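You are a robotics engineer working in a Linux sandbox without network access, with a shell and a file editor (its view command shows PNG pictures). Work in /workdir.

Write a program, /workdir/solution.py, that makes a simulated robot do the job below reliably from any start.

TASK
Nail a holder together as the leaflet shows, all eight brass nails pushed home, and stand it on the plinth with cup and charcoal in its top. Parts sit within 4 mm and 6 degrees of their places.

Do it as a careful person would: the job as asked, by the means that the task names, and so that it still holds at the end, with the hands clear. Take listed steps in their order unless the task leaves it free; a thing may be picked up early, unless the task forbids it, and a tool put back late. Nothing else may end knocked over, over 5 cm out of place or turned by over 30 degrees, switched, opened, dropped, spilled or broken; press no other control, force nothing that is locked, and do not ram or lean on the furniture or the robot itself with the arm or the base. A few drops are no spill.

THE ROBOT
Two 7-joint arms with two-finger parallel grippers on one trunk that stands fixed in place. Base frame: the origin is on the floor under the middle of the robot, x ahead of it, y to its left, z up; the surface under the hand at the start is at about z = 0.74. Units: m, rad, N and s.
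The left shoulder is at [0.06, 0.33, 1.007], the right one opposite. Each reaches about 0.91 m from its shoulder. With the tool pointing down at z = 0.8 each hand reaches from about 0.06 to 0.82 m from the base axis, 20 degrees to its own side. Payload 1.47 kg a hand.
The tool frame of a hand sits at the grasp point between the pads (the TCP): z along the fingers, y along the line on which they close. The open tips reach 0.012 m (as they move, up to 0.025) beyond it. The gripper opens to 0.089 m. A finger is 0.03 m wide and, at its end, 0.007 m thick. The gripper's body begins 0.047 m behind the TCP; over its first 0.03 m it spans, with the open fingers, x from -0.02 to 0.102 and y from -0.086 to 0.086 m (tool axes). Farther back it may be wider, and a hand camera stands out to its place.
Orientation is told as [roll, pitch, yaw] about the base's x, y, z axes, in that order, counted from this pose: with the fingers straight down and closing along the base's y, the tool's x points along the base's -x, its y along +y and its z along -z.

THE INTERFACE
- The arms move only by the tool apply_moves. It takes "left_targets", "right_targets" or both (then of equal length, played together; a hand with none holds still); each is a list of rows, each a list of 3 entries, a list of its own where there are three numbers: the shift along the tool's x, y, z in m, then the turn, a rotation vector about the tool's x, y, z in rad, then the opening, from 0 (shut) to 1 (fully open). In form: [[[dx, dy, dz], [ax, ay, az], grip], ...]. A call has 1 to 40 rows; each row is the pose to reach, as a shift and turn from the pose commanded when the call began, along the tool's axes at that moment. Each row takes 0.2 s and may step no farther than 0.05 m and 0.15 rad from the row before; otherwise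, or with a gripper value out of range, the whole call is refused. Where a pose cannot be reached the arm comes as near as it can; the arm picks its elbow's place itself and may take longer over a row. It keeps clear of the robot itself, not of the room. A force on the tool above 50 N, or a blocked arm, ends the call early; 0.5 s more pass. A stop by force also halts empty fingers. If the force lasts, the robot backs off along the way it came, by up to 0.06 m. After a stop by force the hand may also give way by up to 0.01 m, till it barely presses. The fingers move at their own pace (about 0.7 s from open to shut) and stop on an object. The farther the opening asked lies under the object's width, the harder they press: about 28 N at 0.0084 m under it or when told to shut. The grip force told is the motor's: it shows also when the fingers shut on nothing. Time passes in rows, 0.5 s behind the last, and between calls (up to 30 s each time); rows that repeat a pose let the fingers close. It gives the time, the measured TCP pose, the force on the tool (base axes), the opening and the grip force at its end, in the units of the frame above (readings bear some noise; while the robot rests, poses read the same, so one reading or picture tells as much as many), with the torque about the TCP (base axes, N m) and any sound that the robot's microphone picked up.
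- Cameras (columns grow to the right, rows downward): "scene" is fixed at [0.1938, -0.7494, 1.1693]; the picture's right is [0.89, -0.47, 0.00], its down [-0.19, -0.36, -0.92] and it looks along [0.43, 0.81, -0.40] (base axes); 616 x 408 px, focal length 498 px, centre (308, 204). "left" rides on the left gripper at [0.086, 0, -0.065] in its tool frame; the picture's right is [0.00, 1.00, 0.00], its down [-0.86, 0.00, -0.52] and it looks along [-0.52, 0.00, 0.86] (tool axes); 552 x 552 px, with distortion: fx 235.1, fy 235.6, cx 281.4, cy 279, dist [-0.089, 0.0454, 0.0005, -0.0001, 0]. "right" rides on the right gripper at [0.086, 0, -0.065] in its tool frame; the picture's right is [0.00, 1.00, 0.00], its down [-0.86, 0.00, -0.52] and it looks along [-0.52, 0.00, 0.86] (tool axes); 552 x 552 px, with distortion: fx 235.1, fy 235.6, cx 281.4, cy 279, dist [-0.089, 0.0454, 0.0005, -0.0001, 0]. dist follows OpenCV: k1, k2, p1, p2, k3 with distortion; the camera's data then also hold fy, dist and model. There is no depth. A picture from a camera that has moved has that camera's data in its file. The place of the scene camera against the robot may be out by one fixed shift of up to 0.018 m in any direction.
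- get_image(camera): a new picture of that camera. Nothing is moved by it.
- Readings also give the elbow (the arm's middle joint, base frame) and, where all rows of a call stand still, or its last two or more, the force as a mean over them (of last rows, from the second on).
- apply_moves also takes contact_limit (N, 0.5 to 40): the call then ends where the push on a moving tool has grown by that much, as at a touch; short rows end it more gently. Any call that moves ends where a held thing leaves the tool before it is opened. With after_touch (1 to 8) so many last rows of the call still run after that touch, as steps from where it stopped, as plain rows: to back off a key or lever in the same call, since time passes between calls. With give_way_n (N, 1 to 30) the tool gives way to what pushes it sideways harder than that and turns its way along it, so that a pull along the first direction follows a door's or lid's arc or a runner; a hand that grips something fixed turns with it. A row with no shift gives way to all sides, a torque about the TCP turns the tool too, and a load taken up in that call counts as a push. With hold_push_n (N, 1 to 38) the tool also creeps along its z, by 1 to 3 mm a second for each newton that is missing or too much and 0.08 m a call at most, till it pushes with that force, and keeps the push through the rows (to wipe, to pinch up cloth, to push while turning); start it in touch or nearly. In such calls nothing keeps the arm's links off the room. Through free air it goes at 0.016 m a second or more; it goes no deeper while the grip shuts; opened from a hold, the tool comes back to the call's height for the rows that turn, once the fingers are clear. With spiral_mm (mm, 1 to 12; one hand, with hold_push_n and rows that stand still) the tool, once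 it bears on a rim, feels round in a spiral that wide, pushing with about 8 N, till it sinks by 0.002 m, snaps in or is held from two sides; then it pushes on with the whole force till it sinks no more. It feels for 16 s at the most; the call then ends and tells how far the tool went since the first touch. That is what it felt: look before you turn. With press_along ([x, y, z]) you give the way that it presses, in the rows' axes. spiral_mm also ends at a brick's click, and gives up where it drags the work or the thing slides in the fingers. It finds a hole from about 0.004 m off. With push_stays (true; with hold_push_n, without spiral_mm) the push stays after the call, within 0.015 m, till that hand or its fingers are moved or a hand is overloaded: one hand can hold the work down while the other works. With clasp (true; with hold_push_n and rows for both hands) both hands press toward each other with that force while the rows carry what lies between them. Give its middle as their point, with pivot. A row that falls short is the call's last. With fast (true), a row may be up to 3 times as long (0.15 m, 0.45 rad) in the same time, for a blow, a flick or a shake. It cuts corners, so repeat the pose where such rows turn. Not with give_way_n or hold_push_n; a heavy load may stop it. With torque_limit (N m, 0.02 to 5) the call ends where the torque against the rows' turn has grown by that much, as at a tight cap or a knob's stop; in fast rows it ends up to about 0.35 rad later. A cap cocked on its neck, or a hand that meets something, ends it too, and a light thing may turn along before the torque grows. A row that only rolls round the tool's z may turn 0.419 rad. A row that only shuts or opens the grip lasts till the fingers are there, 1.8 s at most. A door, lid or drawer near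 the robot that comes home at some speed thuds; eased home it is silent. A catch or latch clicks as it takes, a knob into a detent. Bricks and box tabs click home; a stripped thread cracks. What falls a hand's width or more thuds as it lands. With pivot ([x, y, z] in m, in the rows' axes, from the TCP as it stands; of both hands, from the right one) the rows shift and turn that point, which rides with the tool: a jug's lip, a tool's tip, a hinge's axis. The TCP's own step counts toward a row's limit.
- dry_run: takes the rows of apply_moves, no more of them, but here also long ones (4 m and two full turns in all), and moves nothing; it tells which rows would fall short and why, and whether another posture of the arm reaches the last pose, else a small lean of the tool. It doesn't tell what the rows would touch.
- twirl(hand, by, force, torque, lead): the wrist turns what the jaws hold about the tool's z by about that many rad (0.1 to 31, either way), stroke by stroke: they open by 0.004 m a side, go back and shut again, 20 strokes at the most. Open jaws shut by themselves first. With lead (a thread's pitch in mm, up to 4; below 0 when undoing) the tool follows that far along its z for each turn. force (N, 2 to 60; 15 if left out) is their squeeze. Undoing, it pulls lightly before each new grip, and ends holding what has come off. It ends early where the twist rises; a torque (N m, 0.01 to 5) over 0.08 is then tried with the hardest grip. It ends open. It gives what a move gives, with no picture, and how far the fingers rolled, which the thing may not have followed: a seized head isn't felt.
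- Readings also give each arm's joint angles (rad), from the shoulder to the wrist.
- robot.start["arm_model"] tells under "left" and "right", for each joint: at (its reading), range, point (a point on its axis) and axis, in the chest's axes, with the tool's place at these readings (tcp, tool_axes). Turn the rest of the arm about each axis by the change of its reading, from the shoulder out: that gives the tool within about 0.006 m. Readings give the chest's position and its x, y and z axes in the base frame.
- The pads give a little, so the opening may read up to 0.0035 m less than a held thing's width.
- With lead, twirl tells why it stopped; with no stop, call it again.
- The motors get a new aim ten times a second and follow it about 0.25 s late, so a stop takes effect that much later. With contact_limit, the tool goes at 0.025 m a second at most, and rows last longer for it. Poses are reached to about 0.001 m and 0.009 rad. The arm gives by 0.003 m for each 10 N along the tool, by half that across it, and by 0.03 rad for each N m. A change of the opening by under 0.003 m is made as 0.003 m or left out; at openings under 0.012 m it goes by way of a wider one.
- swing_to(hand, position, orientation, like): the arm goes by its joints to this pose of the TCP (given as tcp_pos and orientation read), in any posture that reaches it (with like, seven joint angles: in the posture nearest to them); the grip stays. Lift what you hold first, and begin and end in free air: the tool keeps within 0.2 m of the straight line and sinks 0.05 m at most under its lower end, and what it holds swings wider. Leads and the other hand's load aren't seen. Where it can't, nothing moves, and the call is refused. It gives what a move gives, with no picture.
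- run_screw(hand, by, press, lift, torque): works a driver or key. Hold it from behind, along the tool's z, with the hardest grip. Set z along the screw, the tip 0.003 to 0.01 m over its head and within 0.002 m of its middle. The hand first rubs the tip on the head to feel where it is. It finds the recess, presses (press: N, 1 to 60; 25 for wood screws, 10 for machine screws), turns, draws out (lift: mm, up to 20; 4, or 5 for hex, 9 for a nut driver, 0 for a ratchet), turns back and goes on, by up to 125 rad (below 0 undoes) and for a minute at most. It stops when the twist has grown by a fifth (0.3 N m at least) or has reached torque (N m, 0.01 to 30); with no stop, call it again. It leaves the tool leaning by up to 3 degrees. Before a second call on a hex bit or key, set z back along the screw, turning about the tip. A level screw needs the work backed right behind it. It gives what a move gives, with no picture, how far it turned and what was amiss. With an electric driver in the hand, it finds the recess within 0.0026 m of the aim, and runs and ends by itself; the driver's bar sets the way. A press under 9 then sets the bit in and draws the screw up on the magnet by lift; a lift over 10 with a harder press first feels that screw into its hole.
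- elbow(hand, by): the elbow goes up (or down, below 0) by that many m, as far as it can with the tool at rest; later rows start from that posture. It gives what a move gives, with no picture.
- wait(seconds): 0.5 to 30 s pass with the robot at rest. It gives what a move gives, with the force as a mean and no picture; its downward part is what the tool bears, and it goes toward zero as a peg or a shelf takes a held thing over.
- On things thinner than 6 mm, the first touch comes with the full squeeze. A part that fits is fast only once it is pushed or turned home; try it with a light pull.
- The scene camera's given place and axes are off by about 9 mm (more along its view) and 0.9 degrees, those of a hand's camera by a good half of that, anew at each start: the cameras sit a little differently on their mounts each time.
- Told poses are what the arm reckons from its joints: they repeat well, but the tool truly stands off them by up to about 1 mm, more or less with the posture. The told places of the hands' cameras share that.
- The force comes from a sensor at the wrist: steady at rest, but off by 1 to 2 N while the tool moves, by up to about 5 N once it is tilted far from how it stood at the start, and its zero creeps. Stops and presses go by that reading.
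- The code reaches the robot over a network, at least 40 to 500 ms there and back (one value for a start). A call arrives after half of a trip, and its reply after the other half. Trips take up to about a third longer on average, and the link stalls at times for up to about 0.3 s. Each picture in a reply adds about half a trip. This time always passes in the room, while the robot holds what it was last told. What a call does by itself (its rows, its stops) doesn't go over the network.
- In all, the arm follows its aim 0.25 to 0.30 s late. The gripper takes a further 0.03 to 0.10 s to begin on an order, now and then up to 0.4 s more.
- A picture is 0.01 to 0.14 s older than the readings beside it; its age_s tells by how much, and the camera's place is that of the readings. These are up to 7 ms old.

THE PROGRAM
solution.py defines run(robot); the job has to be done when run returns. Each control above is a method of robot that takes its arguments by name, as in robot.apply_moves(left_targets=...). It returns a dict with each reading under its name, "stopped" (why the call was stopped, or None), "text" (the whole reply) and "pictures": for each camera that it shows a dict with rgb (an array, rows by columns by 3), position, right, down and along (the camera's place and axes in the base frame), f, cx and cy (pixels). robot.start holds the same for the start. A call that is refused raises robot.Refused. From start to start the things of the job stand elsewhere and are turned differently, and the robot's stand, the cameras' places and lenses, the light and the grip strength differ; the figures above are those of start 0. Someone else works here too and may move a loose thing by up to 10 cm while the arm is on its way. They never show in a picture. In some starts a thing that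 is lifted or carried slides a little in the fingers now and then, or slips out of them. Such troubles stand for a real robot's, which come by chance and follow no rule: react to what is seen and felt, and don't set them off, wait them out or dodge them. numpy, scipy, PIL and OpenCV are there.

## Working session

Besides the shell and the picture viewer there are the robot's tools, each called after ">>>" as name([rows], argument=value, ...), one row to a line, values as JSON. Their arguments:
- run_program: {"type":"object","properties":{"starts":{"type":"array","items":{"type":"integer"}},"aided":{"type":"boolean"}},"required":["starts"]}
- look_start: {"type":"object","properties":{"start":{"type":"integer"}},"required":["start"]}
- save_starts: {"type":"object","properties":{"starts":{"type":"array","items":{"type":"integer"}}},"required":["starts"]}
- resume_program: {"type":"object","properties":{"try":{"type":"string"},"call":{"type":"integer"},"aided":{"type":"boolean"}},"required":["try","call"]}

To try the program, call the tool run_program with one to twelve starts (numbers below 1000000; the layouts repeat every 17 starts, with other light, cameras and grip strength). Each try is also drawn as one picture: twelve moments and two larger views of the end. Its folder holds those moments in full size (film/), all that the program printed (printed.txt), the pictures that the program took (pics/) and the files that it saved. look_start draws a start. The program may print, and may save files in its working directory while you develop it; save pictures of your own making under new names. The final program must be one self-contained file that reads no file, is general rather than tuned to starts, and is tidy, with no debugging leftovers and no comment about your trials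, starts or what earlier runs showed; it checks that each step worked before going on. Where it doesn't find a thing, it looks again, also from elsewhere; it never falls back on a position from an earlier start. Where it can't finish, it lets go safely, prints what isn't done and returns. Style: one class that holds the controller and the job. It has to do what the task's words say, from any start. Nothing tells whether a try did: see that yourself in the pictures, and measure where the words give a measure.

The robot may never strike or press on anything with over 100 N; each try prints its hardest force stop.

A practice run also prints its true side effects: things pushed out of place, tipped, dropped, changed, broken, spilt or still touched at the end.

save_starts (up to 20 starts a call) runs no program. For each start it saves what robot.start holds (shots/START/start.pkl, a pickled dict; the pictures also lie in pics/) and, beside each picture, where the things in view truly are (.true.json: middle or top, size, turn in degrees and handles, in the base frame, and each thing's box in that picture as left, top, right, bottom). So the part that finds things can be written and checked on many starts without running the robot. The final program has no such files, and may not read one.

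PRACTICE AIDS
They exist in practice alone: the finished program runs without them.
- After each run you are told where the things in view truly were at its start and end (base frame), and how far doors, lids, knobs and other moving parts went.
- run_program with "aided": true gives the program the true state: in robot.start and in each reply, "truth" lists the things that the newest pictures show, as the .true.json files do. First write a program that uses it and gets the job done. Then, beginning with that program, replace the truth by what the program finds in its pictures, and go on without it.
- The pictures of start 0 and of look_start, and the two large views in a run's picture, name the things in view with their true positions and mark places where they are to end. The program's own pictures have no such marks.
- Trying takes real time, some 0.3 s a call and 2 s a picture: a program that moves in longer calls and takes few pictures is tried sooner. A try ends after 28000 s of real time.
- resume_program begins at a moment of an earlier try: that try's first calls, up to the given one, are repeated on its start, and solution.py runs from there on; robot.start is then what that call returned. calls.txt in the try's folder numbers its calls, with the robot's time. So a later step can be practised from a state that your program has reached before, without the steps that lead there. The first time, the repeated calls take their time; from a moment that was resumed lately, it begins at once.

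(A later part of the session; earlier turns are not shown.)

```bash
cd /workdir && cat src/e_ways.py src/c_parts.py; cat dev/x_all.py tmp/tries.py dev/hooks.py
```

```text
# Ways to hold the things. A grip has the tool's pose in the thing's frame, the width held with its play,
# the openings to come and to leave with, and how far above its place the fingers keep the thing.

def grips_at(frame, width, opening, leans=(0,), cost=0.0, strain=3.0, release=None, rise=0, play=None):
    """Grips whose finger tips go as deep as a frame's origin, along its z, and close along its y."""
    grips = []
    for lean, half_turn in itertools.product(np.array(leans) * DEG, (0, np.pi)):
        back = (11 * abs(np.sin(lean)) - 4 * (1 - np.cos(lean))) * MM
        tool = frame @ shift(z=-back) @ turn(y=lean) @ turn(z=half_turn) @ shift(z=-tip_reach(width * MM))
        grips.append(SimpleNamespace(tool=tool, width=width * MM, play=(play or 0.6 + width / 16) * MM, rise=at_mm(z=rise),
                                     opening=min(opening * MM, WIDE_OPEN), release=min((release or opening) * MM, WIDE_OPEN),
                                     cost=cost + strain * abs(lean)))
    return grips


def both_ways(*angles):
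    return [0] + [side * angle for angle in angles for side in (-1, 1)]


def edge_grips(place, depth):
    """On the faces of a side panel, over its upper edge."""
    return [grip for x in (0, -20, -35) for grip in
            grips_at(place @ at_mm(x, 0, half_depth(x) - depth) @ DOWN, THICK, 24, both_ways(10, 20, 30), -x / 25)]


def face_panel_grips():
    return grips_at(at_mm(-24, 0, 1.2 - THICK / 2) @ DOWN, 2 * half_width(-9), 89, both_ways(5, 10), strain=12)


def body_grips(place):
    """Across the holder, from over a keyhole panel."""
    return grips_at(place @ at_mm(-26, 0, half_depth(-26) + THICK - 26) @ DOWN, 2 * half_width(-11), 89, both_ways(10, 20, 30))


def wall_grips():
    """On a wall of the holder, from its wide end."""
    walls = SIDE_PLACES + [side @ FACE_PLACE @ ON_EDGE for side in (np.eye(4), OVER)]
    return [grip for wall in walls for grip in grips_at(wall @ at_mm(40) @ turn(y=-90 * DEG), THICK, 22, both_ways(10, 20, 30))]


def cup_grips():
    return (grips_at(at_mm(z=33) @ DOWN, 71, 86, both_ways(8, 14, 20), 4, release=77, rise=9) +
            grips_at(at_mm(z=27) @ turn(z=90 * DEG) @ DOWN, 84, 89, both_ways(8, 16)))


def grips_round(spans, beyond):
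    """From all sides on each (frame, width), closing along the frame's y, with the tips so many mm beyond its origin."""
    return [grip for (frame, width), angle in itertools.product(spans, np.arange(16) * np.pi / 8)
            for grip in grips_at(frame @ turn(y=angle) @ at_mm(z=beyond), width, width + 13, cost=3 + 30 * abs(frame[0, 3]))]


def panel_grips(half, xs, place=np.eye(4)):
    """All round a panel that lies in the x-z plane of its place: on its faces, and across it at each x."""
    faces = [at_mm(x, 0, side * (half(x) - 10)) for x in (-50, -15, 15, 50) for side in (-1, 1)] + [at_mm(-55), at_mm(55)]
    return (grips_round([(place @ frame, THICK) for frame in faces], 8) +
            grips_round([(place @ at_mm(x) @ ON_EDGE, 2 * half(x + 12)) for x in xs], 2.6))


def tube_grips(depth):
    """All round the trough or the holder: across its width, and across its depth, which is so much more than a side panel's."""
    return grips_round([(at_mm(-26, 0, z), 2 * half_width(-13)) for z in (-18, 18)] +
                       [(at_mm(x, y, THICK - depth / 2) @ ON_EDGE, 2 * half_depth(x + 13) + depth) for x in (-25, 10) for y in (-32, 32)], 10)


def shank_grips():
    """On the shank of a nail that lies level, with the head standing out."""
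    return [grip for roll in np.array(both_ways(5)) * DEG for grip in
            grips_at(turn(z=roll) @ at_mm(3.7 - 11 * abs(roll), 0, 22.5) @ turn(y=90 * DEG), 2, 8, cost=8 * abs(roll))]


def head_grips():
    """On a nail's head from behind."""
    return [grip for lean in both_ways(8, 16, 24) for grip in
            grips_at(turn(z=90 * DEG) @ at_mm(z=4.5 + 11 * abs(np.sin(lean * DEG))), 9, 16, [lean], strain=6)]


def point_grips():
    """On a nail's shank from its point, with the leading corner of the fingers."""
    return [grip for lean in np.array(both_ways(20, 40)) * DEG for grip in
            grips_at(at_mm(z=12) @ DOWN @ turn(y=lean) @ at_mm(9 * np.sign(lean), 0, 3 - 2 * abs(lean)), 2, 14, cost=1)]


def rim_grips():
    """From above on the head of a lying nail, with the leading corner of the fingers, so that the shank stands out."""
    spots = [(lean, 11.5, lean / 20) for lean in (0, 6, 12, 20)] + [(0, 13.5, 2), (-2.5, 13, 3)]
    grips = []
    for skew, (lean, aside, cost) in itertools.product(np.array(both_ways(10, 20, 30)) * DEG, spots):
        slant = abs(np.sin(skew))
        frame = turn(z=-90 * DEG) @ turn(x=skew) @ turn(y=(90 + lean) * DEG) @ at_mm(min(aside, 13.5 - 7 * slant), 0, 3.2)
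        grips += grips_at(frame, 9.5, 15.5, cost=2 + cost + 5 * slant, play=2.5)
    return grips


def kind_of(shape, rest=np.eye(4), period=360, flips=False, grips=(), more=(), first=(), between=()):
    """A kind of thing: how it rests, after how many degrees it looks the same, and whether it does so when turned over.

    It has its usual grips and more for when these won't do. Others only serve to pick it up or to pass it on.
    """
    twins = [turn(z=yaw * DEG) @ side for yaw in range(0, 180, period) for side in (np.eye(4), OVER)[:1 + flips]]
    return SimpleNamespace(shape=shape, rest=rest, yaws=np.arange(0, period, 4) * DEG, twins=twins, grips=grips,
                           last=[*grips, *more], between=between, all_grips=[*grips, *more, *between, *first])


KINDS = {
    "leaflet": kind_of(LEAFLET),
    "nail block": kind_of(NAIL_BLOCK, period=180),
    "plinth": kind_of(PLINTH, period=180),
    "cup": kind_of(CUP, period=180, grips=cup_grips(), more=grips_round([(at_mm(z=26), 70), (at_mm(z=14) @ turn(z=90 * DEG), 53)], 7)),
    "charcoal": kind_of(CHARCOAL, CHARCOAL_REST, 20, True, grips_at(DOWN, 33, 44, both_ways(8, 14, 19), release=36, rise=13),
                        grips_round([(np.eye(4), 33), (at_mm(10) @ ON_EDGE, 16)], 3)),
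    "side panel": kind_of(SIDE_PANEL, SIDE_REST, 360, True, edge_grips(np.eye(4), 19), panel_grips(half_depth, (-45, 0, 45))),
    "keyhole panel": kind_of(FACE_PANEL, FACE_REST, 360, True, face_panel_grips(), panel_grips(half_width, (-55, -18), ON_EDGE)),
    "nail": kind_of(NAIL, period=90, grips=head_grips() + shank_grips(), first=rim_grips(), between=point_grips()),
    "fallen nail": kind_of(NAIL, period=15, grips=head_grips(), first=rim_grips(), between=point_grips()),
    "trough": kind_of(TROUGH, grips=body_grips(np.eye(4)) + [g for place in SIDE_PLACES for g in edge_grips(place @ OVER, 25)],
                      more=tube_grips(THICK)),
    "holder": kind_of(HOLDER, grips=body_grips(np.eye(4)) + body_grips(OVER) + wall_grips(), more=tube_grips(2 * THICK)),
}

# How far a fit may move a pose along and about the base axes, or for a held thing the tool's axes.
LYING = [0.01, 0.01, 0.001, 0.002, 0.002, 0.1]
LOOSE = [0.01, 0.01, 0.01, 0.1, 0.1, 0.1]
PINCHED = [0.01, 0.001, 0.01, 0.005, 0.15, 0.02]
SPANNED = [0.01, 0.002, 0.01, 0.005, 0.15, 0.1]
TURNED = [0.01, 0.003, 0.01, 0.02, 0.8, 0.05]
SLIGHT = [0.003, 0.003, 0.003, 0.003, 0.003, 0.006]
SEATED = [0.002, 0.002, 0.002, 0.02, 0.02, 0.02]

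# The first looks over the table: hand, place from the jig's middle, distance and yaw.
SURVEY = [(RIGHT, -0.1, -0.33, 0.25, 0), (RIGHT, 0.11, -0.36, 0.25, 180), (RIGHT, 0, -0.3, 0.25, 90),
          (LEFT, -0.1, 0.02, 0.26, 0), (LEFT, 0, 0, 0.25, 90), (LEFT, -0.04, 0.04, 0.25, 180), (LEFT, 0, 0.05, 0.25, 270),
          (LEFT, -0.04, 0.3, 0.27, 270), (LEFT, -0.04, 0.33, 0.29, 180),
          (RIGHT, -0.04, -0.15, 0.25, 90), (RIGHT, -0.11, -0.08, 0.25, 180), (RIGHT, -0.11, -0.12, 0.25, 290)]


# The things, in mm. Panels, holder and bays have x toward the wide end, y across the holder and z up as they lie in the jig.

THICK = 7.5
FLARE, RISE = 0.083, 0.062
HOLE_X = 50


def half_width(x):
    return 41.6 + FLARE * x


def half_depth(x):
    return 28.2 + RISE * x


def slab(outline, low, high, fillings):
    top, bottom = ring([(x, y, high) for x, y in outline], 1), ring([(x, y, low) for x, y in outline], -1)
    faces = np.stack([top.faces[:, 0], np.roll(top.faces[:, 0], 1, 0)], 1)
    sharp = np.flatnonzero(dot(faces[:, 0], faces[:, 1]) < 0.9)
    uprights = SimpleNamespace(corners=np.vstack([top.corners, bottom.corners]), edges=np.c_[sharp, sharp + len(outline)],
                               faces=faces[sharp], solids=[])
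    return union(top, bottom, uprights, *[filling(convex([(x, y, z) for x, y in part for z in (low, high)])) for part in fillings])


def panel_shape(end, half, horn, notch, narrow, wide):
    side = [(notch - end, -narrow), (-end, horn - half(-end)), (-end, -half(-end)),
            (end, -half(end)), (end, horn - half(end)), (end - notch, -wide)]
    middle = [(x, s * half(x)) for x in (notch - end, end - notch) for s in (-1, 1)]
    return slab(side + [(x, -y) for x, y in side[::-1]], -THICK / 2, THICK / 2,
                [middle, side[1:5], [(x, -y) for x, y in side[1:5]]])


def jig_shape():
    def wall(x):
        return half_width(x) + 0.7

    parts = [ring([(-106, -149.4, 12), (88, -149.4, 12), (88, 149.4, 12), (-106, 149.4, 12)], 1),
             filling(box((-106, 88), (-149.4, 149.4), (0, 12)))]
    for y0, floor in ((75, 33.7), (-75, 21.4)):
        parts.append(convex([(x, y0 + s * (wall(x) + 10), z) for x in (-88, 88) for s in (-1, 1) for z in (12, floor - RISE * x)]))
        for s, (e, inner) in itertools.product((-1, 1), ((-1, 27.2), (1, 40.2))):
            def profile(x, thickness):
                low, top = floor - RISE * x, 97.4 + RISE * x
                return (0, low), (thickness, low), (thickness, top), (2.3, top), (0, top - 2.9)

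            parts.append(convex([(x, y0 + s * (wall(x) + d), z) for x in (e * 63.6, e * 88) for d, z in profile(x, 10)]))
            parts.append(convex([(e * (80 + d), y0 + s * y, z) for y in (inner, wall(e * 80)) for d, z in profile(e * 84, 8)]))
    parts.append(convex([(x, 75 + s * (33.2 + FLARE * x - d), z - RISE * x) for x in (-48.9, 48.9) for s in (-1, 1)
                         for d, z in ((0, 33.7), (0, 59.9), (2.9, 64.8))]))
    for e in (-1, 1):
        parts.append(convex([(e * x, 75 + s * wall(e * x), 33.7 - RISE * e * 80 + z) for s in (-1, 1)
                             for x, z in ((77, 0), (82.1, 0), (82.1, 13.4), (80, 13.4), (77, 7.6))]))
    return union(*parts)


def plinth_shape():
    half = [(46, -46), (46, -24.4), (39, -15.8), (39, 15.8), (46, 24.4), (46, 46)]
    base = slab(half + [(-x, -y) for x, y in half], 0, 17.5,
                [list(itertools.product(x, y)) for x, y in (((-39, 39), (-46, 46)), ((-46, 46), (24, 46)), ((-46, 46), (-46, -24)))])
    return union(base, convex([(a * (22 - d), b * (26 - d), z) for a in (-1, 1) for b in (-1, 1)
                               for d, z in ((0, 17.5), (0, 36.8), (2.7, 41.5))]))


def cup_shape():
    def rim(x, y, z):
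        half = [(x, 4 - y), (x, y - 4), (x - 4, y), (4 - x, y)]
        return [(a, b, z) for a, b in half] + [(-a, -b, z) for a, b in half]

    top, foot = rim(28.2, 35.5, 40), rim(23.8, 30.4, 0)
    walls = [[(x * k, y * k, z) for x, y, z in (top[i], top[i - 1], foot[i], foot[i - 1]) for k in (0.975, 1)] for i in range(8)]
    return union(ring(top, 1), ring(foot, -1), ring(rim(23.2, 29.6, 0.8), 1),
                 *[filling(convex(wall)) for wall in walls + [foot + rim(23.8, 30.4, 0.8)]],
                 *[box((s * 28.2, s * 42), (-19, 19), (39.3, 40.1)) for s in (-1, 1)])


def circle(radius, count):
    return [(radius * np.cos(a), radius * np.sin(a)) for a in np.arange(count) * 2 * np.pi / count]


def mouths(outline, *poses):
    """The edges of an opening at each pose in the upper face of a part, and likewise in its lower face."""
    edges = ring([(x, y, 0) for x, y in outline], 1)
    edges.faces[:, 0] = edges.faces[:, 1]
    return union(*[moved(edges, side @ pose) for pose in poses for side in (np.eye(4), OVER)])


KEYHOLE = [(-18.3, 0), (-13.5, 9), (-7, 13.6), (-3, 11), (7.5, 13.5), (15, 11.5), (21, 6.3), (23.4, 0)]
HOLES = np.array([(x, s * (half_width(x) - THICK / 2), THICK / 2) for x in (-HOLE_X, HOLE_X) for s in (-1, 1)]) * MM
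FACE_PANEL = union(panel_shape(79, half_width, 6.4, 12.9, 15.5, 26.7), mouths(circle(1.4, 8), *[shift(*hole) for hole in HOLES]),
                   mouths(KEYHOLE + [(x, -y) for x, y in KEYHOLE[-2:0:-1]], at_mm(z=THICK / 2)))
SIDE_PANEL = union(moved(panel_shape(75.7, half_depth, 4.8, 10, 9.7, 17.5), ON_EDGE),
                   mouths(circle(1.4, 8), *[at_mm(x, 0, half_depth(x)) for x in (-HOLE_X, HOLE_X)]))
JIG, PLINTH, CUP = jig_shape(), plinth_shape(), cup_shape()
CHARCOAL = slab(circle(16.7, 16), -8, 8, [circle(16.7, 16)])
NAIL_BLOCK = box((-40, 40), (-75, 75), (0, 13))
SLOTTED_BLOCK = box((-50, 50), (-42, 42), (0, 28))
RACK = box((-43, 43), (-110, 110), (0, 19.5))
STANDS = {"rack": (RACK, "keyhole panel"), "slotted block": (SLOTTED_BLOCK, "side panel")}
LEAFLET = union(convex([(x, y, z) for y in (-211, 211) for x, z in ((0, 1), (148, 265), (151, 264), (3, 0))]),
                filling(convex([(x, y, z) for y in (-200, 200) for x, z in ((3, 0), (149, 262), (153, 262), (195, 0))])))

# The table top round the jig, which is screwed to it, and what borders on it: the wall and the next bench.
TABLE_TOP = 0.74
TABLE = np.array([(-0.23, -0.52), (0.3, 0.46)])
HANDY = 0.42, -0.08
BORDERS = union(box((295, 400), (-900, 900), (0, 900)), box((-300, 300), (550, 900), (0, 60)), box((-300, 300), (720, 900), (0, 280)))

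# Places: the panels in the holder, the holder in the bays and on the plinth, the cup in the holder, the charcoal in the cup.
SIDE_PLACES = [shift(y=s * (half_width(0) - THICK / 2) * MM) @ turn(z=s * np.arctan(FLARE)) for s in (-1, 1)]
FACE_PLACE = shift(z=(half_depth(0) + THICK / 2) * MM) @ turn(y=-np.arctan(RISE))
BAY_A, BAY_B = shift(0, 75 * MM, 62 * MM), shift(0, -75 * MM, 62 * MM)
ON_PLINTH = shift(z=96.5 * MM) @ turn(y=-90 * DEG)
CUP_PLACE = turn(y=90 * DEG) @ shift(z=(66 - 39.3) * MM)
CHARCOAL_PLACE = shift(z=12.5 * MM)
SIDES = union(*[moved(SIDE_PANEL, place) for place in SIDE_PLACES])
TROUGH = joined(SIDES, moved(FACE_PANEL, FACE_PLACE))
HOLDER = joined(TROUGH, moved(FACE_PANEL, OVER @ FACE_PLACE))

# How the loose things rest, above the table top.
SIDE_REST = shift(z=40.3 * MM) @ turn(y=-np.arctan(RISE))
FACE_REST = shift(z=23.6 * MM)
CHARCOAL_REST = shift(z=8 * MM)

# The hands.
WIDE_OPEN = 0.0888
LIMB = convex([(x, y, z) for x, y in circle(55, 8) for z in (-35, 360)])
EYE = np.array([0.086, 0, -0.065])
SIGHT = unit(np.array([-0.3, 0, 1]))
AROUND = np.array([(x, y, 0) for x, y in circle(15 * MM, 6)])

# A nail as balls (x, y, z, radius), with its origin in the middle of the head and z toward the point.
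NAIL_LENGTH, HEAD_RADIUS, HEAD_HALF = 20 * MM, 4.5 * MM, 2 * MM
NAIL_POINT = np.array([0, 0, NAIL_LENGTH])
NAIL_BALLS = np.array([(0, 0, z, min(1.05, 0.3 * (20 - z))) for z in np.linspace(2.5, 19, 18)] + [(0, 0, 0.2, 2.1)]
                      + [(x, y, 1.1, 1.5) for x, y in circle(3.15, 14)] + [(x, y, 0.3, 1.9) for x, y in circle(2.1, 7)]) * MM
NAIL = union(convex([(x, y, z) for x, y in circle(4.5, 12) for z in (-1.5, 2)]), box((-1, 1), (-1, 1), (2, 20)))
LYING_NAILS = [turn(z=yaw * DEG) @ turn(y=90 * DEG) @ at_mm(z=-along) for yaw in range(0, 360, 12) for along in (0, 3, 8)]
SPIRAL = np.array([(0, 0), (1.2, 0.5), (1.2, -0.5), (2.2, 0.4), (-1, 0.5), (-1, -0.5), (2.2, -0.5), (0, 1.2), (0, -1.2), (-2, 0), (0, 0)]) * MM
UPRIGHT_NAILS = [at_mm(x, y, -2.5) for x in (-4, 0, 4) for y in (-4, 0, 4)]
def run(robot):
    self=_job(robot)
    try: self.work()
    except Exception: print(_tb.format_exc()[-700:])
    print('real',round(_time.time()-_T0),'cpu',round(_time.process_time()))
TRIES = 8


import warnings; warnings.simplefilter('ignore')
import pickle as _pk, time as _time, sys, traceback as _tb
np.set_printoptions(suppress=True, linewidth=250)
_LOG = open('log.txt', 'w'); _T0 = _time.time(); _N = [0]
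def _fmt(a):
    if isinstance(a, np.ndarray):
        if a.shape == (4, 4): return '<%s %s>' % (_fmt((a[:3, 3] / MM).round(1)), _fmt((Rotation.from_matrix(a[:3, :3]).as_euler('xyz') / DEG).round(1)))
        return '[' + ' '.join('%g' % round(float(x), 4) for x in a.ravel()) + ']'
    if isinstance(a, (float, np.floating)): return '%g' % round(float(a), 4)
    return str(a)
def _log(self, *a):
    _LOG.write('#%d %.0fs ' % (getattr(self.robot, 'n', 0), self.readings['clock']) + ' '.join(_fmt(x) for x in a) + '\n'); _LOG.flush()
def _trace(self, tag, hand):
    r = self.readings; m = self.measured(hand)
    extra = [l for l in r['text'].splitlines() if not l.startswith(('left_', 'right_', 'clock', 'chest', 'left joints', 'right joints'))]
    self.log('  .', tag, hand[0], m @ DOWN, 'e', ((m[:3, 3] - self.aim[hand][:3, 3]) / MM).round(1), 'F', self.force(hand), 'w', round(self.width(hand) / MM, 1), r[hand + '_finger_force'], *(['q', self.joints(hand).round(1)] if tag == 'swing' else []), *[e.replace('the force on the tool changed by as much as was asked; the commanded pose now lies on the row\'s line, as far along as the tool got', 'CONTACT') for e in extra])
def _keep(self, hand, picture, view):
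    p = dict(picture); p.update(cam=hand, name=sys._getframe(2).f_code.co_name + '<' + sys._getframe(3).f_code.co_name, camera=view.camera, tool=view.tool, width=view.width, truth=self.robot.truth, call=self.robot.n, aim=dict(self.aim), widths={h: self.width(h) for h in OTHER},
             things={k: v.pose for k, v in self.things.items()}, load={h: (l.name, l.pose) if l else None for h, l in self.load.items()})
    _pk.dump(p, open('p%03d.pkl' % _N[0], 'wb')); view.n = _N[0]; self.log('  . pic', _N[0], hand[0], p['name']); _N[0] += 1
Job.log, Job.trace, Job.keep = _log, _trace, _keep
class _Spy:
    def __init__(s, robot): s.r = robot; s.start = robot.start; s.Refused = robot.Refused; s.n = 0; s.truth = None
    def __getattr__(s, name):
        def call(**k):
            out = getattr(s.r, name)(**k)
            s.n += 1
            if name == 'get_image': s.truth = out.get('truth')
            return out
        return call
import io as _io, base64 as _b64
def _named():
    d = {k: v for k, v in globals().items() if isinstance(v, SimpleNamespace) and k.isupper()}
    for k, v in KINDS.items():
        d['kind ' + k] = v
        for i, g in enumerate(v.all_grips): d['grip %s %d' % (k, i)] = g
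    return d
def _save(self, label):
    ids = {id(v): k for k, v in _named().items()}
    class P(_pk.Pickler):
        def persistent_id(s, o): return ids.get(id(o))
    with open('state%04d.pkl' % self.robot.n, 'wb') as f: P(f).dump({k: v for k, v in vars(self).items() if k != 'robot'})
    self.log('=== STATE', self.robot.n, label)
def _restore(self, text, n):
    names = _named()
    class U(_pk.Unpickler):
        def persistent_load(s, k): return names[k]
    vars(self).update(U(_io.BytesIO(_b64.b64decode(text))).load()); self.robot.n = n
Job.save = _save
def _job(robot):
    if '_STATE' not in globals(): return Job(_Spy(robot))
    self = Job.__new__(Job); self.robot = _Spy(robot); _restore(self, *_STATE); return self
```

```bash
cd /workdir && dev/G 029_start53 160 260 220 | grep -v "  press\|push?" | head -70
```

```text
#170 355s fallen nail 0.21 [632.22 102.85 744.5] 0.91 <[631.9 104.1 744.5] [117.5 90 0]>
#170 355s pinch? 19.69 <[589.1 10.2 765.4] [0.2 -0.8 10.6]> [-10.73 0.06 20.04] []
#170 355s pinch? 16.18 <[608.4 8.9 767.5] [0 -38.2 87.4]> [13.96 0.28 30.70] []
#170 355s pinch? 6.55 <[609.5 6.4 764.6] [0 0.1 99.9]> [-8.86 0.24 33.51] [np.float64(8.4), np.float64(8.4)]
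#170 355s pinch? 18.96 <[608.3 11.4 766.2] [0 5 166.1]> [-11.11 -0.00 18.26] []
#170 355s pinch? 19.68 <[591.3 9.6 765.4] [-0.2 0.9 -163.2]> [8.86 -0.06 20.62] []
#170 355s pinch? 6.81 <[608.5 4 765.2] [-0 -1.9 -89.4]> [10.62 -0.27 30.90] [np.float64(8.5), np.float64(8.5)]
#170 355s pinch? 11.70 <[610.4 10.7 767.5] [0.2 35.5 -76.1]> [-10.71 -0.27 35.74] [np.float64(16.1)]
#170 355s pinch? 18.77 <[597.1 13.7 765.5] [0.8 0.2 -9.6]> [-2.73 0.00 17.50] []
#170 355s aside nail 5 right 8.54 114
#176 395s refit nail 5 0 <[599.8 13.6 744.5] [11.1 90 0]> by[0 0 0] [0 0 0] True
#176 395s TROUBLE the nail 5 isn't where it was 
#207 450s fallen nail 0.20 [600.77 14.64 744.5] 0.94 <[599.8 13.8 744.5] [12.8 90 0]>
#207 450s pinch? 19.49 <[597.9 13.9 768.2] [-0.1 -31.7 9.5]> [13.35 -0.01 25.25] []
#207 450s pinch? 6.77 <[608.4 3.3 764.7] [-0 -0.1 90.4]> [-10.49 0.26 31.93] [np.float64(8.7), np.float64(8.7)]
#207 450s pinch? 6.47 <[609 6.7 764.5] [-0 -0.2 100.8]> [-8.59 0.22 35.20] [np.float64(8.2), np.float64(8.2)]
#207 450s pinch? 18.85 <[600.5 13.8 765.5] [-0.8 -0.2 167.4]> [-0.71 0.02 17.91] []
#207 450s pinch? 19.27 <[597.6 12.9 768.2] [0.1 32.7 -173.1]> [-13.44 -0.03 19.83] []
#207 450s pinch? 6.77 <[608 3.7 764.9] [0 -1.3 -89.5]> [10.76 -0.24 32.92] [np.float64(8.4), np.float64(8.4)]
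#207 450s pinch? 6.53 <[609.3 6.5 764.4] [0.1 0.1 -79.7]> [8.81 -0.22 35.52] [np.float64(8.2), np.float64(8.2)]
#207 450s pinch? 18.83 <[607.2 11.8 765.4] [0.8 0.1 -8.9]> [7.57 0.02 17.53] []
#207 450s aside fallen nail 10 right 8.22 108
#212 488s refit fallen nail 10 0.95 <[599.6 13.9 744.4] [10.1 90 -4]> by[-0.13 0.14 -0.08] [-0 -0.00 -1.23] True
#216 496s TROUBLE the right hand missed the fallen nail 10 
#245 552s fallen nail 0.26 [636.61 17.92 744.5] 0.94 <[635.8 18.7 742] [-0 -0 -1.7]>
#249 588s refit fallen nail 9 0 <[631.9 104.1 744.5] [117.5 90 0]> by[0 0 0] [0 0 0] True
#249 588s TROUBLE the fallen nail 9 isn't where it was 
```

```bash
cd /workdir && cat src/e_nail.py; cat dev/nails.py; cat dev/tr.py
```

```text
# Nails in pictures.

def yellowness(tone):
    return (tone[..., 1] - tone[..., 2]) / (tone[..., 1] + 0.3)


def surface(grid, solids):
    """The points of a grid, let down onto the table or onto the solids."""
    points = at_height(grid, TABLE_TOP)
    for planes in solids:
        roofs = planes[planes[:, 2] > 0.01]
        tops = np.dstack([grid, ((-grid @ roofs[:, :2].T - roofs[:, 3]) / roofs[:, 2]).min(-1)])
        higher = (gap_to(tops, [planes]) < 0.1 * MM) & (tops[..., 2] > points[..., 2])
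        points[higher] = tops[higher]
    return points


def brass_spots(views, solids, low, high):
    """Places where the pictures agree on something small and yellow, the plainest first."""
    points = surface(ground_grid(low, high, 1.5 * MM), [planes for planes in solids if planes[:, 2].max() > 0.99]) + (0, 0, HEAD_RADIUS)
    maps, spots = [], []
    for view in views:
        yellow = cv2.morphologyEx(cv2.GaussianBlur(yellowness(view.tone), (0, 0), 0.8), cv2.MORPH_TOPHAT, np.ones((17, 17)))
        maps.append(cv2.dilate(yellow, np.ones((3, 3))))
        plan = cv2.GaussianBlur(sample(yellow * view.free, project(view, points)), (0, 0), 1.5)
        peaks = points[(plan > 0.05) & (plan == cv2.dilate(plan, np.ones((13, 13)))) & (norm(points - view.camera[:3, 3]) < 0.45)]
        spots.append(peaks[in_sight(view, peaks, solids)])
    spots = np.vstack(spots)
    if not len(spots):
        return []
    weights = np.array([in_sight(view, spots, solids) / (1 + (norm(spots - view.camera[:3, 3]) / 0.35) ** 6) for view in views])
    values = np.array([sample(yellow, project(view, spots)) for view, yellow in zip(views, maps)])
    plain = ((weights * np.sqrt(values)).sum(0) / (weights.sum(0) + 0.1)) ** 2
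    found = []
    for i in np.argsort(-plain):
        if plain[i] > 0.03 and all(norm(spots[i] - spot) > 12 * MM for _, spot in found):
            found.append((plain[i], spots[i]))
    return found


def brass_at(view, point):
    """Whether a view is much yellower at a point than round it."""
    yellow = yellowness(view.tone)
    return np.median(sample(yellow, project(view, point + AROUND / 8))) > np.median(sample(yellow, project(view, point + AROUND))) + 0.05


def patch_of(view, points, radius, solids=()):
    """The rays and colours of the pixels that look at the space round some points, past the hands and clear of the solids."""
    eye, centre = view.camera[:3, 3], points.mean(0)
    distance = norm(centre - eye)
    if unit(centre - eye) @ view.camera[:3, 2] < 0.55:
        return None
    half = int(2 * (radius + norm(points - centre).max()) / distance * view.focal[0]) + 2
    pixels = (ground_grid((-half, -half), (half, half), 1) + project(view, centre).round()).reshape(-1, 2).astype(int)
    pixels = pixels[((pixels >= 0) & (pixels < view.free.shape[::-1])).all(1)]
    if len(pixels) < 100:
        return None
    rays = rays_of(view, pixels)
    depths = rays @ (points - eye).T
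    misses = dot(points - eye, points - eye) - depths ** 2
    ends = eye + rays * np.take_along_axis(depths, misses.argmin(1)[:, None], 1)
    keep = misses.min(1) < radius ** 2
    keep[keep] = ~(hidden(eye, ends[keep], view.partner + solids_at(hand_shape(view.width), view.tool))
                   | hidden(eye, (ends + radius * rays)[keep], solids))
    if keep.sum() < 100:
        return None
    colours = view.tone[pixels[keep, 1], pixels[keep, 0]]
    return SimpleNamespace(eye=eye, rays=rays[keep], blur=0.4 * distance / view.focal[0], yellow=yellowness(colours),
                           colours=orth(colours - colours.mean(0), 1e-4))


def nail_cover(patch, pose, blur):
    """How much of each pixel a nail covers, scaled to mean 0 and length 1."""
    balls = carry(pose, NAIL_BALLS[:, :3]) - patch.eye
    outside = (np.sqrt(np.maximum(dot(balls, balls) - (patch.rays @ balls.T) ** 2, 0)) - NAIL_BALLS[:, 3]).min(1)
    cover = -np.tanh(outside / (2 * np.hypot(patch.blur, blur)))
    return unit(cover - cover.mean())


def likeness(patches, pose, blur=0.0):
    """How well a nail at the pose goes with pixels that are yellow and of a colour of their own, up to 1."""
    def match(patch):
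        cover = nail_cover(patch, pose, blur)
        return np.sqrt(max(cover @ unit(patch.yellow - patch.yellow.mean()), 0) * norm(cover @ patch.colours))

    return np.average([match(patch) for patch in patches], weights=[len(patch.rays) for patch in patches])


def fit_nail(patches, guesses, spread, frame=None):
    """Lays a nail on the patches, from the best of the guesses. Gives its pose and its likeness."""
    patches = [patch for patch in patches if patch]
    if not patches:
        return guesses[0], 0.0
    pose, change = max(guesses, key=lambda guess: likeness(patches, guess, 0.6 * MM)), np.zeros(6)

    def misfit(c):
        covers = [nail_cover(p, nudged(pose, c, frame), blur) for p in patches]
        return np.concatenate([(cover - p.colours @ (cover @ p.colours)) * len(cover) ** 0.5 for p, cover in zip(patches, covers)])

    for blur in np.array([1, 1, 0.6, 0.6, 0.3, 0.3, 0, 0, 0, 0]) * MM:
        change = solve(misfit, 0.1, np.maximum(spread, 1e-7), 10, change)
    pose = nudged(pose, change, frame)
    return pose, likeness(patches, pose)


def patches_at(views, spot, solids):
    """The sharpest patches round a spot, without the things that stand up beside it."""
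    ground = (0, 0, -1, spot[2] - HEAD_RADIUS + 3 * MM)
    screens = [np.vstack([planes, ground]) for planes in grown(solids, 2 * MM) if gap_to(spot[None] - (0, 0, 6 * MM), [planes])[0] > 0]
    patches = [patch_of(view, spot[None], 26 * MM, screens) for view in views if in_sight(view, spot[None], solids)[0]]
    return sorted(filter(None, patches), key=lambda patch: patch.blur)[:4]


def resting_nail(views, spot, solids, rests):
    """The pose and the likeness of a nail that rests at a spot in about one of the given ways."""
    guesses = shift(*spot) @ rests
    room = gap_to(each(guesses, NAIL_POINT), solids)
    return fit_nail(patches_at(views, spot, solids), guesses[room >= min(room.max(), -2 * MM)], [0.01, 0.01, 0, 0, 0, 0.5])


def small_and_yellow(view):
    """A view in which only what is small and yellow stands out."""
    yellow = cv2.morphologyEx(yellowness(view.tone), cv2.MORPH_TOPHAT, cv2.getStructuringElement(cv2.MORPH_ELLIPSE, (19, 19)))
    return SimpleNamespace(**{**vars(view), "tone": 0.7 - yellow[..., None] * (0, 0, 1)})


def fallen_nail(views, spot, solids, chance):
    """The same for a nail that may also stand on its head or lean on something. What is pale counts for less."""
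    def any_way(position, count):
        return [placed(turn_between([0, 0, 1], direction), position) for direction in unit(chance.normal(size=(count, 3)))]

    views, free = [small_and_yellow(view) for view in views], [0.01] * 3 + [0.7] * 3
    patches = patches_at(views, spot + (0, 0, 6 * MM), solids)
    fits = [resting_nail(views, spot, solids, rests) for rests in (LYING_NAILS, UPRIGHT_NAILS)]
    starts = [[pose] for pose, _ in fits] + [[any_way(position, 1)[0] for position in chance.normal(spot, 5 * MM, (400, 3))]]
    first, _ = max((fit_nail(patches, guesses, free) for guesses in starts), key=lambda fit: fit[1])
    for guesses in ([first], any_way(first[:3, 3], 400)):
        pose, like = fit_nail(patches, guesses, free)
        shank = carry(pose, np.linspace(0.4 * NAIL_POINT, NAIL_POINT, 5))
        fits.append((pose, (like - 0.07) * (abs(min(gap_to(shank, solids).min(), shank[:, 2].min() - TABLE_TOP)) < 5 * MM)))
    pose, like = max(fits, key=lambda fit: fit[1])
    yellow = max([patch.yellow[np.argsort(nail_cover(patch, pose, 0))[-60:]].mean() for patch in patches], default=0)
    return pose, like * min(yellow / 0.2, 1)


def hole_in(view, mouth):
    """Where a view shows a hole on the surface of a mouth's pose, and how dark it is."""
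    grid = at_height(ground_grid((-8 * MM, -8 * MM), (8 * MM, 8 * MM), 0.1 * MM), 0)
    light = sample(view.tone, project(view, carry(mouth, grid)))[..., :2].mean(-1)
    dark = cv2.morphologyEx(light, cv2.MORPH_BLACKHAT, cv2.getStructuringElement(cv2.MORPH_ELLIPSE, (47, 47)))
    dark = np.where(norm(grid) < 2.5 * MM, cv2.GaussianBlur(dark, (0, 0), 7), 0)
    return carry(mouth, grid.reshape(-1, 3)[dark.argmax()]), dark.max() / light.max()
exec(open('/workdir/dev/lib.py').read())
# nails.py size cols run... : crops of every hand-over (near) and set_nail picture
S=int(sys.argv[1]); ims=[]; lab=[]
for r in sys.argv[3:]:
    r,_,only=r.partition(':')
    for f in sorted(glob.glob('/workdir/runs/%s/p[0-9]*.pkl'%r)):
        if only and str(int(f[-7:-4])) not in only.split(','): continue
        p=pickle.load(open(f,'rb'))
        if only or p['name'].startswith('set_nail'):
            v=view_of(p); h=p['cam'] if p['load'][p['cam']] else OTHER[p['cam']]
            c=carry(p['aim'][h]@p['load'][h][1],[0,0,0.008]) if p['load'][h] else carry(p['aim'][p['cam']],[0,0,.06])
            ims.append(overlay(v,[],S,window=[*project(v,c),float(os.environ.get('H',17))*MM/norm(c-v.camera[:3,3])*v.focal[0]],gamma=0.7)); lab.append(r[9:]+':'+str(int(f[-7:-4]))+' #%d'%p['call'])
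sheet(ims,int(sys.argv[2]),labels=lab)
import pickle,sys
run=sys.argv[1]; key=sys.argv[2]
for i in sys.argv[3:]:
    p=pickle.load(open('/workdir/runs/%s/p%03d.pkl'%(run,int(i)),'rb'))
    print(i,[{k:v for k,v in t.items() if k not in('box','name','handles')} for t in p['truth'] or [] if key in t['name']])
```

```bash
cd /workdir && dev/L 029_start53 171 177 260; dev/L 029_start53 208 218 260;  dev/L 029_start53 246 250 260; cat dev/ov.py; cat dev/nt.py
```

```text
#171 387s move r <[580.5 -379.2 886.2] [-20.5 -43.1 104.5]> e [0 0 -0.1] F [1.4 0.9 -1.9] w 88.5 0
#172 389s move l <[612.1 91.8 877.7] [0.1 0.1 -71.1]> e [-0.1 -0.1 -0.5] F [0.1 0.5 -0.2] w 88.5 0
#173 391s swing l <[419.9 300 960.3] [0.2 0 -45.1]> e [-0.1 0 0.3] F [0.1 0.2 0.1] w 88.5 0.1 q [0.1 -0.4 0 2.4 0 1.1 2.4]
#174 394s swing r <[608 4.5 831.5] [-0.2 -1.9 -89.3]> e [-0.5 0.5 -0.2] F [0.1 1.1 -0.2] w 88.5 0.1 q [0.5 0.7 0.1 1.4 -0.1 1.1 -1]
#175 395s move r <[608.3 4 817.6] [-0.2 -1.8 -89.5]> e [-0.2 0 0.9] F [-0.2 0.6 -0.5] w 88.5 0
#176 395s pic 37 r take<set_aside
#176 395s refit nail 5 0 <[599.8 13.6 744.5] [11.1 90 0]> by [0 0 0] [0 0 0] True
#176 395s TROUBLE the nail 5 isn't where it was 
#176 395s === STATE 176 trouble
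#177 397s move r <[608.2 4.1 831.1] [-0.3 -1.8 -89.5]> e [-0.3 0.1 -0.6] F [-0.4 0.8 -0.5] w 88.5 0
#208 482s swing l <[458.1 97.5 889.6] [3.8 1.4 -144]> e [0 -0.1 0.1] F [0 0.1 0] w 88.5 0 q [0.6 0 -0.1 2.3 0 0.8 1.1]
#209 484s swing l <[420.2 300.1 959.6] [0.1 0.1 -45]> e [0.2 0.1 -0.4] F [0 0.1 0.2] w 88.5 0.2 q [0.1 -0.4 0 2.4 0 1.1 2.4]
#210 487s swing r <[609.5 7.6 831.2] [0.1 -0.3 100.7]> e [0.5 0.9 0.2] F [0 0.2 0] w 88.5 0 q [0.5 0.7 0 1.4 -0 1 1.9]
#211 488s move r <[608.9 6.5 816.3] [-0 -0.4 100.6]> e [-0.1 -0.2 0.3] F [-0.4 0.6 -0.4] w 88.5 0.1
#212 488s pic 47 r take<set_aside
#212 488s refit fallen nail 10 0.954 <[599.6 13.9 744.4] [10.1 90 -4]> by [-0.1398 0.1451 -0.0835] [-0 -0.0002 -1.2362] True
#213 489s move r <[609.1 6.7 815.9] [-0 -0.4 100.6]> e [0.1 -0 -0.1] F [-0.1 0.2 -0.4] w 34.8 0.1
#214 494s move r <[609 7 764.2] [-0 -0.4 100.6]> e [-0 0.3 1.7] F [0.2 0.6 0.1] w 34.8 0.1 stopped in row 11 (right hand): CONTACT
#215 495s move r <[612.3 4.5 768.4] [-0.4 -0.3 100.3]> e [3.3 -2.2 4.2] F [1.4 -2.6 4.3] w 0 22.9
#216 496s move r <[611.8 4.8 768.8] [-0.5 -0.3 100.3]> e [2.8 -1.9 4.6] F [-0.5 0.8 0.6] w 34.8 0
#216 496s TROUBLE the right hand missed the fallen nail 10 
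#216 496s === STATE 216 trouble
#217 503s move r <[608.7 6.4 899.8] [-0 -0.1 100.8]> e [-0.3 -0.3 0.6] F [0 0.7 -0.4] w 34.8 0.1
#218 505s swing r <[419.7 -301 959.5] [-0 -0.4 44.9]> e [-0.3 -1 -0.5] F [0 0.6 -0.2] w 34.8 0 q [0.1 -0.4 0 2.4 0 1.1 2.4]
#246 584s move l <[610.6 54.3 882.3] [-7.8 -9.1 11.1]> e [-0.8 -0.3 0.2] F [0 0.1 -0.2] w 88.5 0
#247 586s swing l <[641.3 90.1 897.9] [-15 -9.2 76.5]> e [-0.5 0.1 0.6] F [-0.1 -0.2 -0.3] w 88.5 0 q [0.6 0.4 -0.2 1.7 -0.2 0.8 -1.2]
#248 588s move l <[641.6 89.9 837.7] [-15 -9.3 76.4]> e [-0.2 -0.1 0.4] F [-0.1 0.1 0] w 88.5 0.1
#249 588s pic 57 l push<set_aside
#249 588s refit fallen nail 9 0 <[631.9 104.1 744.5] [117.5 90 0]> by [0 0 0] [0 0 0] True
#249 588s TROUBLE the fallen nail 9 isn't where it was 
#249 588s === STATE 249 trouble
#250 590s move l <[641.4 89.9 897.4] [-14.9 -9.2 76.4]> e [-0.4 -0.1 0.1] F [0 0.1 -0.5] w 88.5 0
exec(open('/workdir/dev/lib.py').read())
# ov.py run cols size idx[:name,name][@u,v,h] ...   overlays what the program believed
def shape_of(n):
    k=KINDS.get(n.rstrip(' 0123456789')); return k.shape if k else {'jig':JIG}.get(n)
run=sorted(glob.glob('/workdir/runs/'+sys.argv[1]))[-1]; ims=[]; lab=[]
for a in sys.argv[4:]:
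    win=None
    if '@' in a: a,w=a.split('@'); win=w
    i,_,names=a.partition(':'); p=pickle.load(open('%s/p%03d.pkl'%(run,int(i)),'rb')); v=view_of(p)
    T=dict(p['things']); T.update({l[0]:p['aim'][h]@l[1] for h,l in p['load'].items() if l})
    items=[(shape_of(n),q) for n,q in T.items() if names and any(n.startswith(x) for x in names.split(',')) and shape_of(n)]
    if win and win[0] in 'lr':
        c=carry(p['aim'][LEFT if win[0]=='l' else RIGHT],[0,0,0.028]); win=[*project(v,c),float(win[1:])*MM/norm(c-v.camera[:3,3])*v.focal[0]]
    elif win: win=list(map(float,win.split(',')))
    ims.append(overlay(v,items,int(sys.argv[3]),window=win,gamma=float(os.environ.get('G',0.8)))); lab.append(i+' '+p['cam'][0]+' '+p['name'])
sheet(ims,int(sys.argv[2]),labels=lab)
exec(open('/workdir/dev/lib.py').read())
# nt.py run idx... : true nails near the tool
for i in map(int,sys.argv[2:]):
    p=pickle.load(open('/workdir/runs/%s/p%03d.pkl'%(sys.argv[1],i),'rb'))
    for t in p['truth']:
        if 'dome' in t['name'] and norm(t['centre']-p['tool'][:3,3])<float(os.environ.get('R',0.14)): print(i,p['name'],(carry(inverse(p['tool']),t['centre'])/MM).round(1),t['centre'],'tilt',t.get('tilt'),'yaw',t['yaw'])
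```

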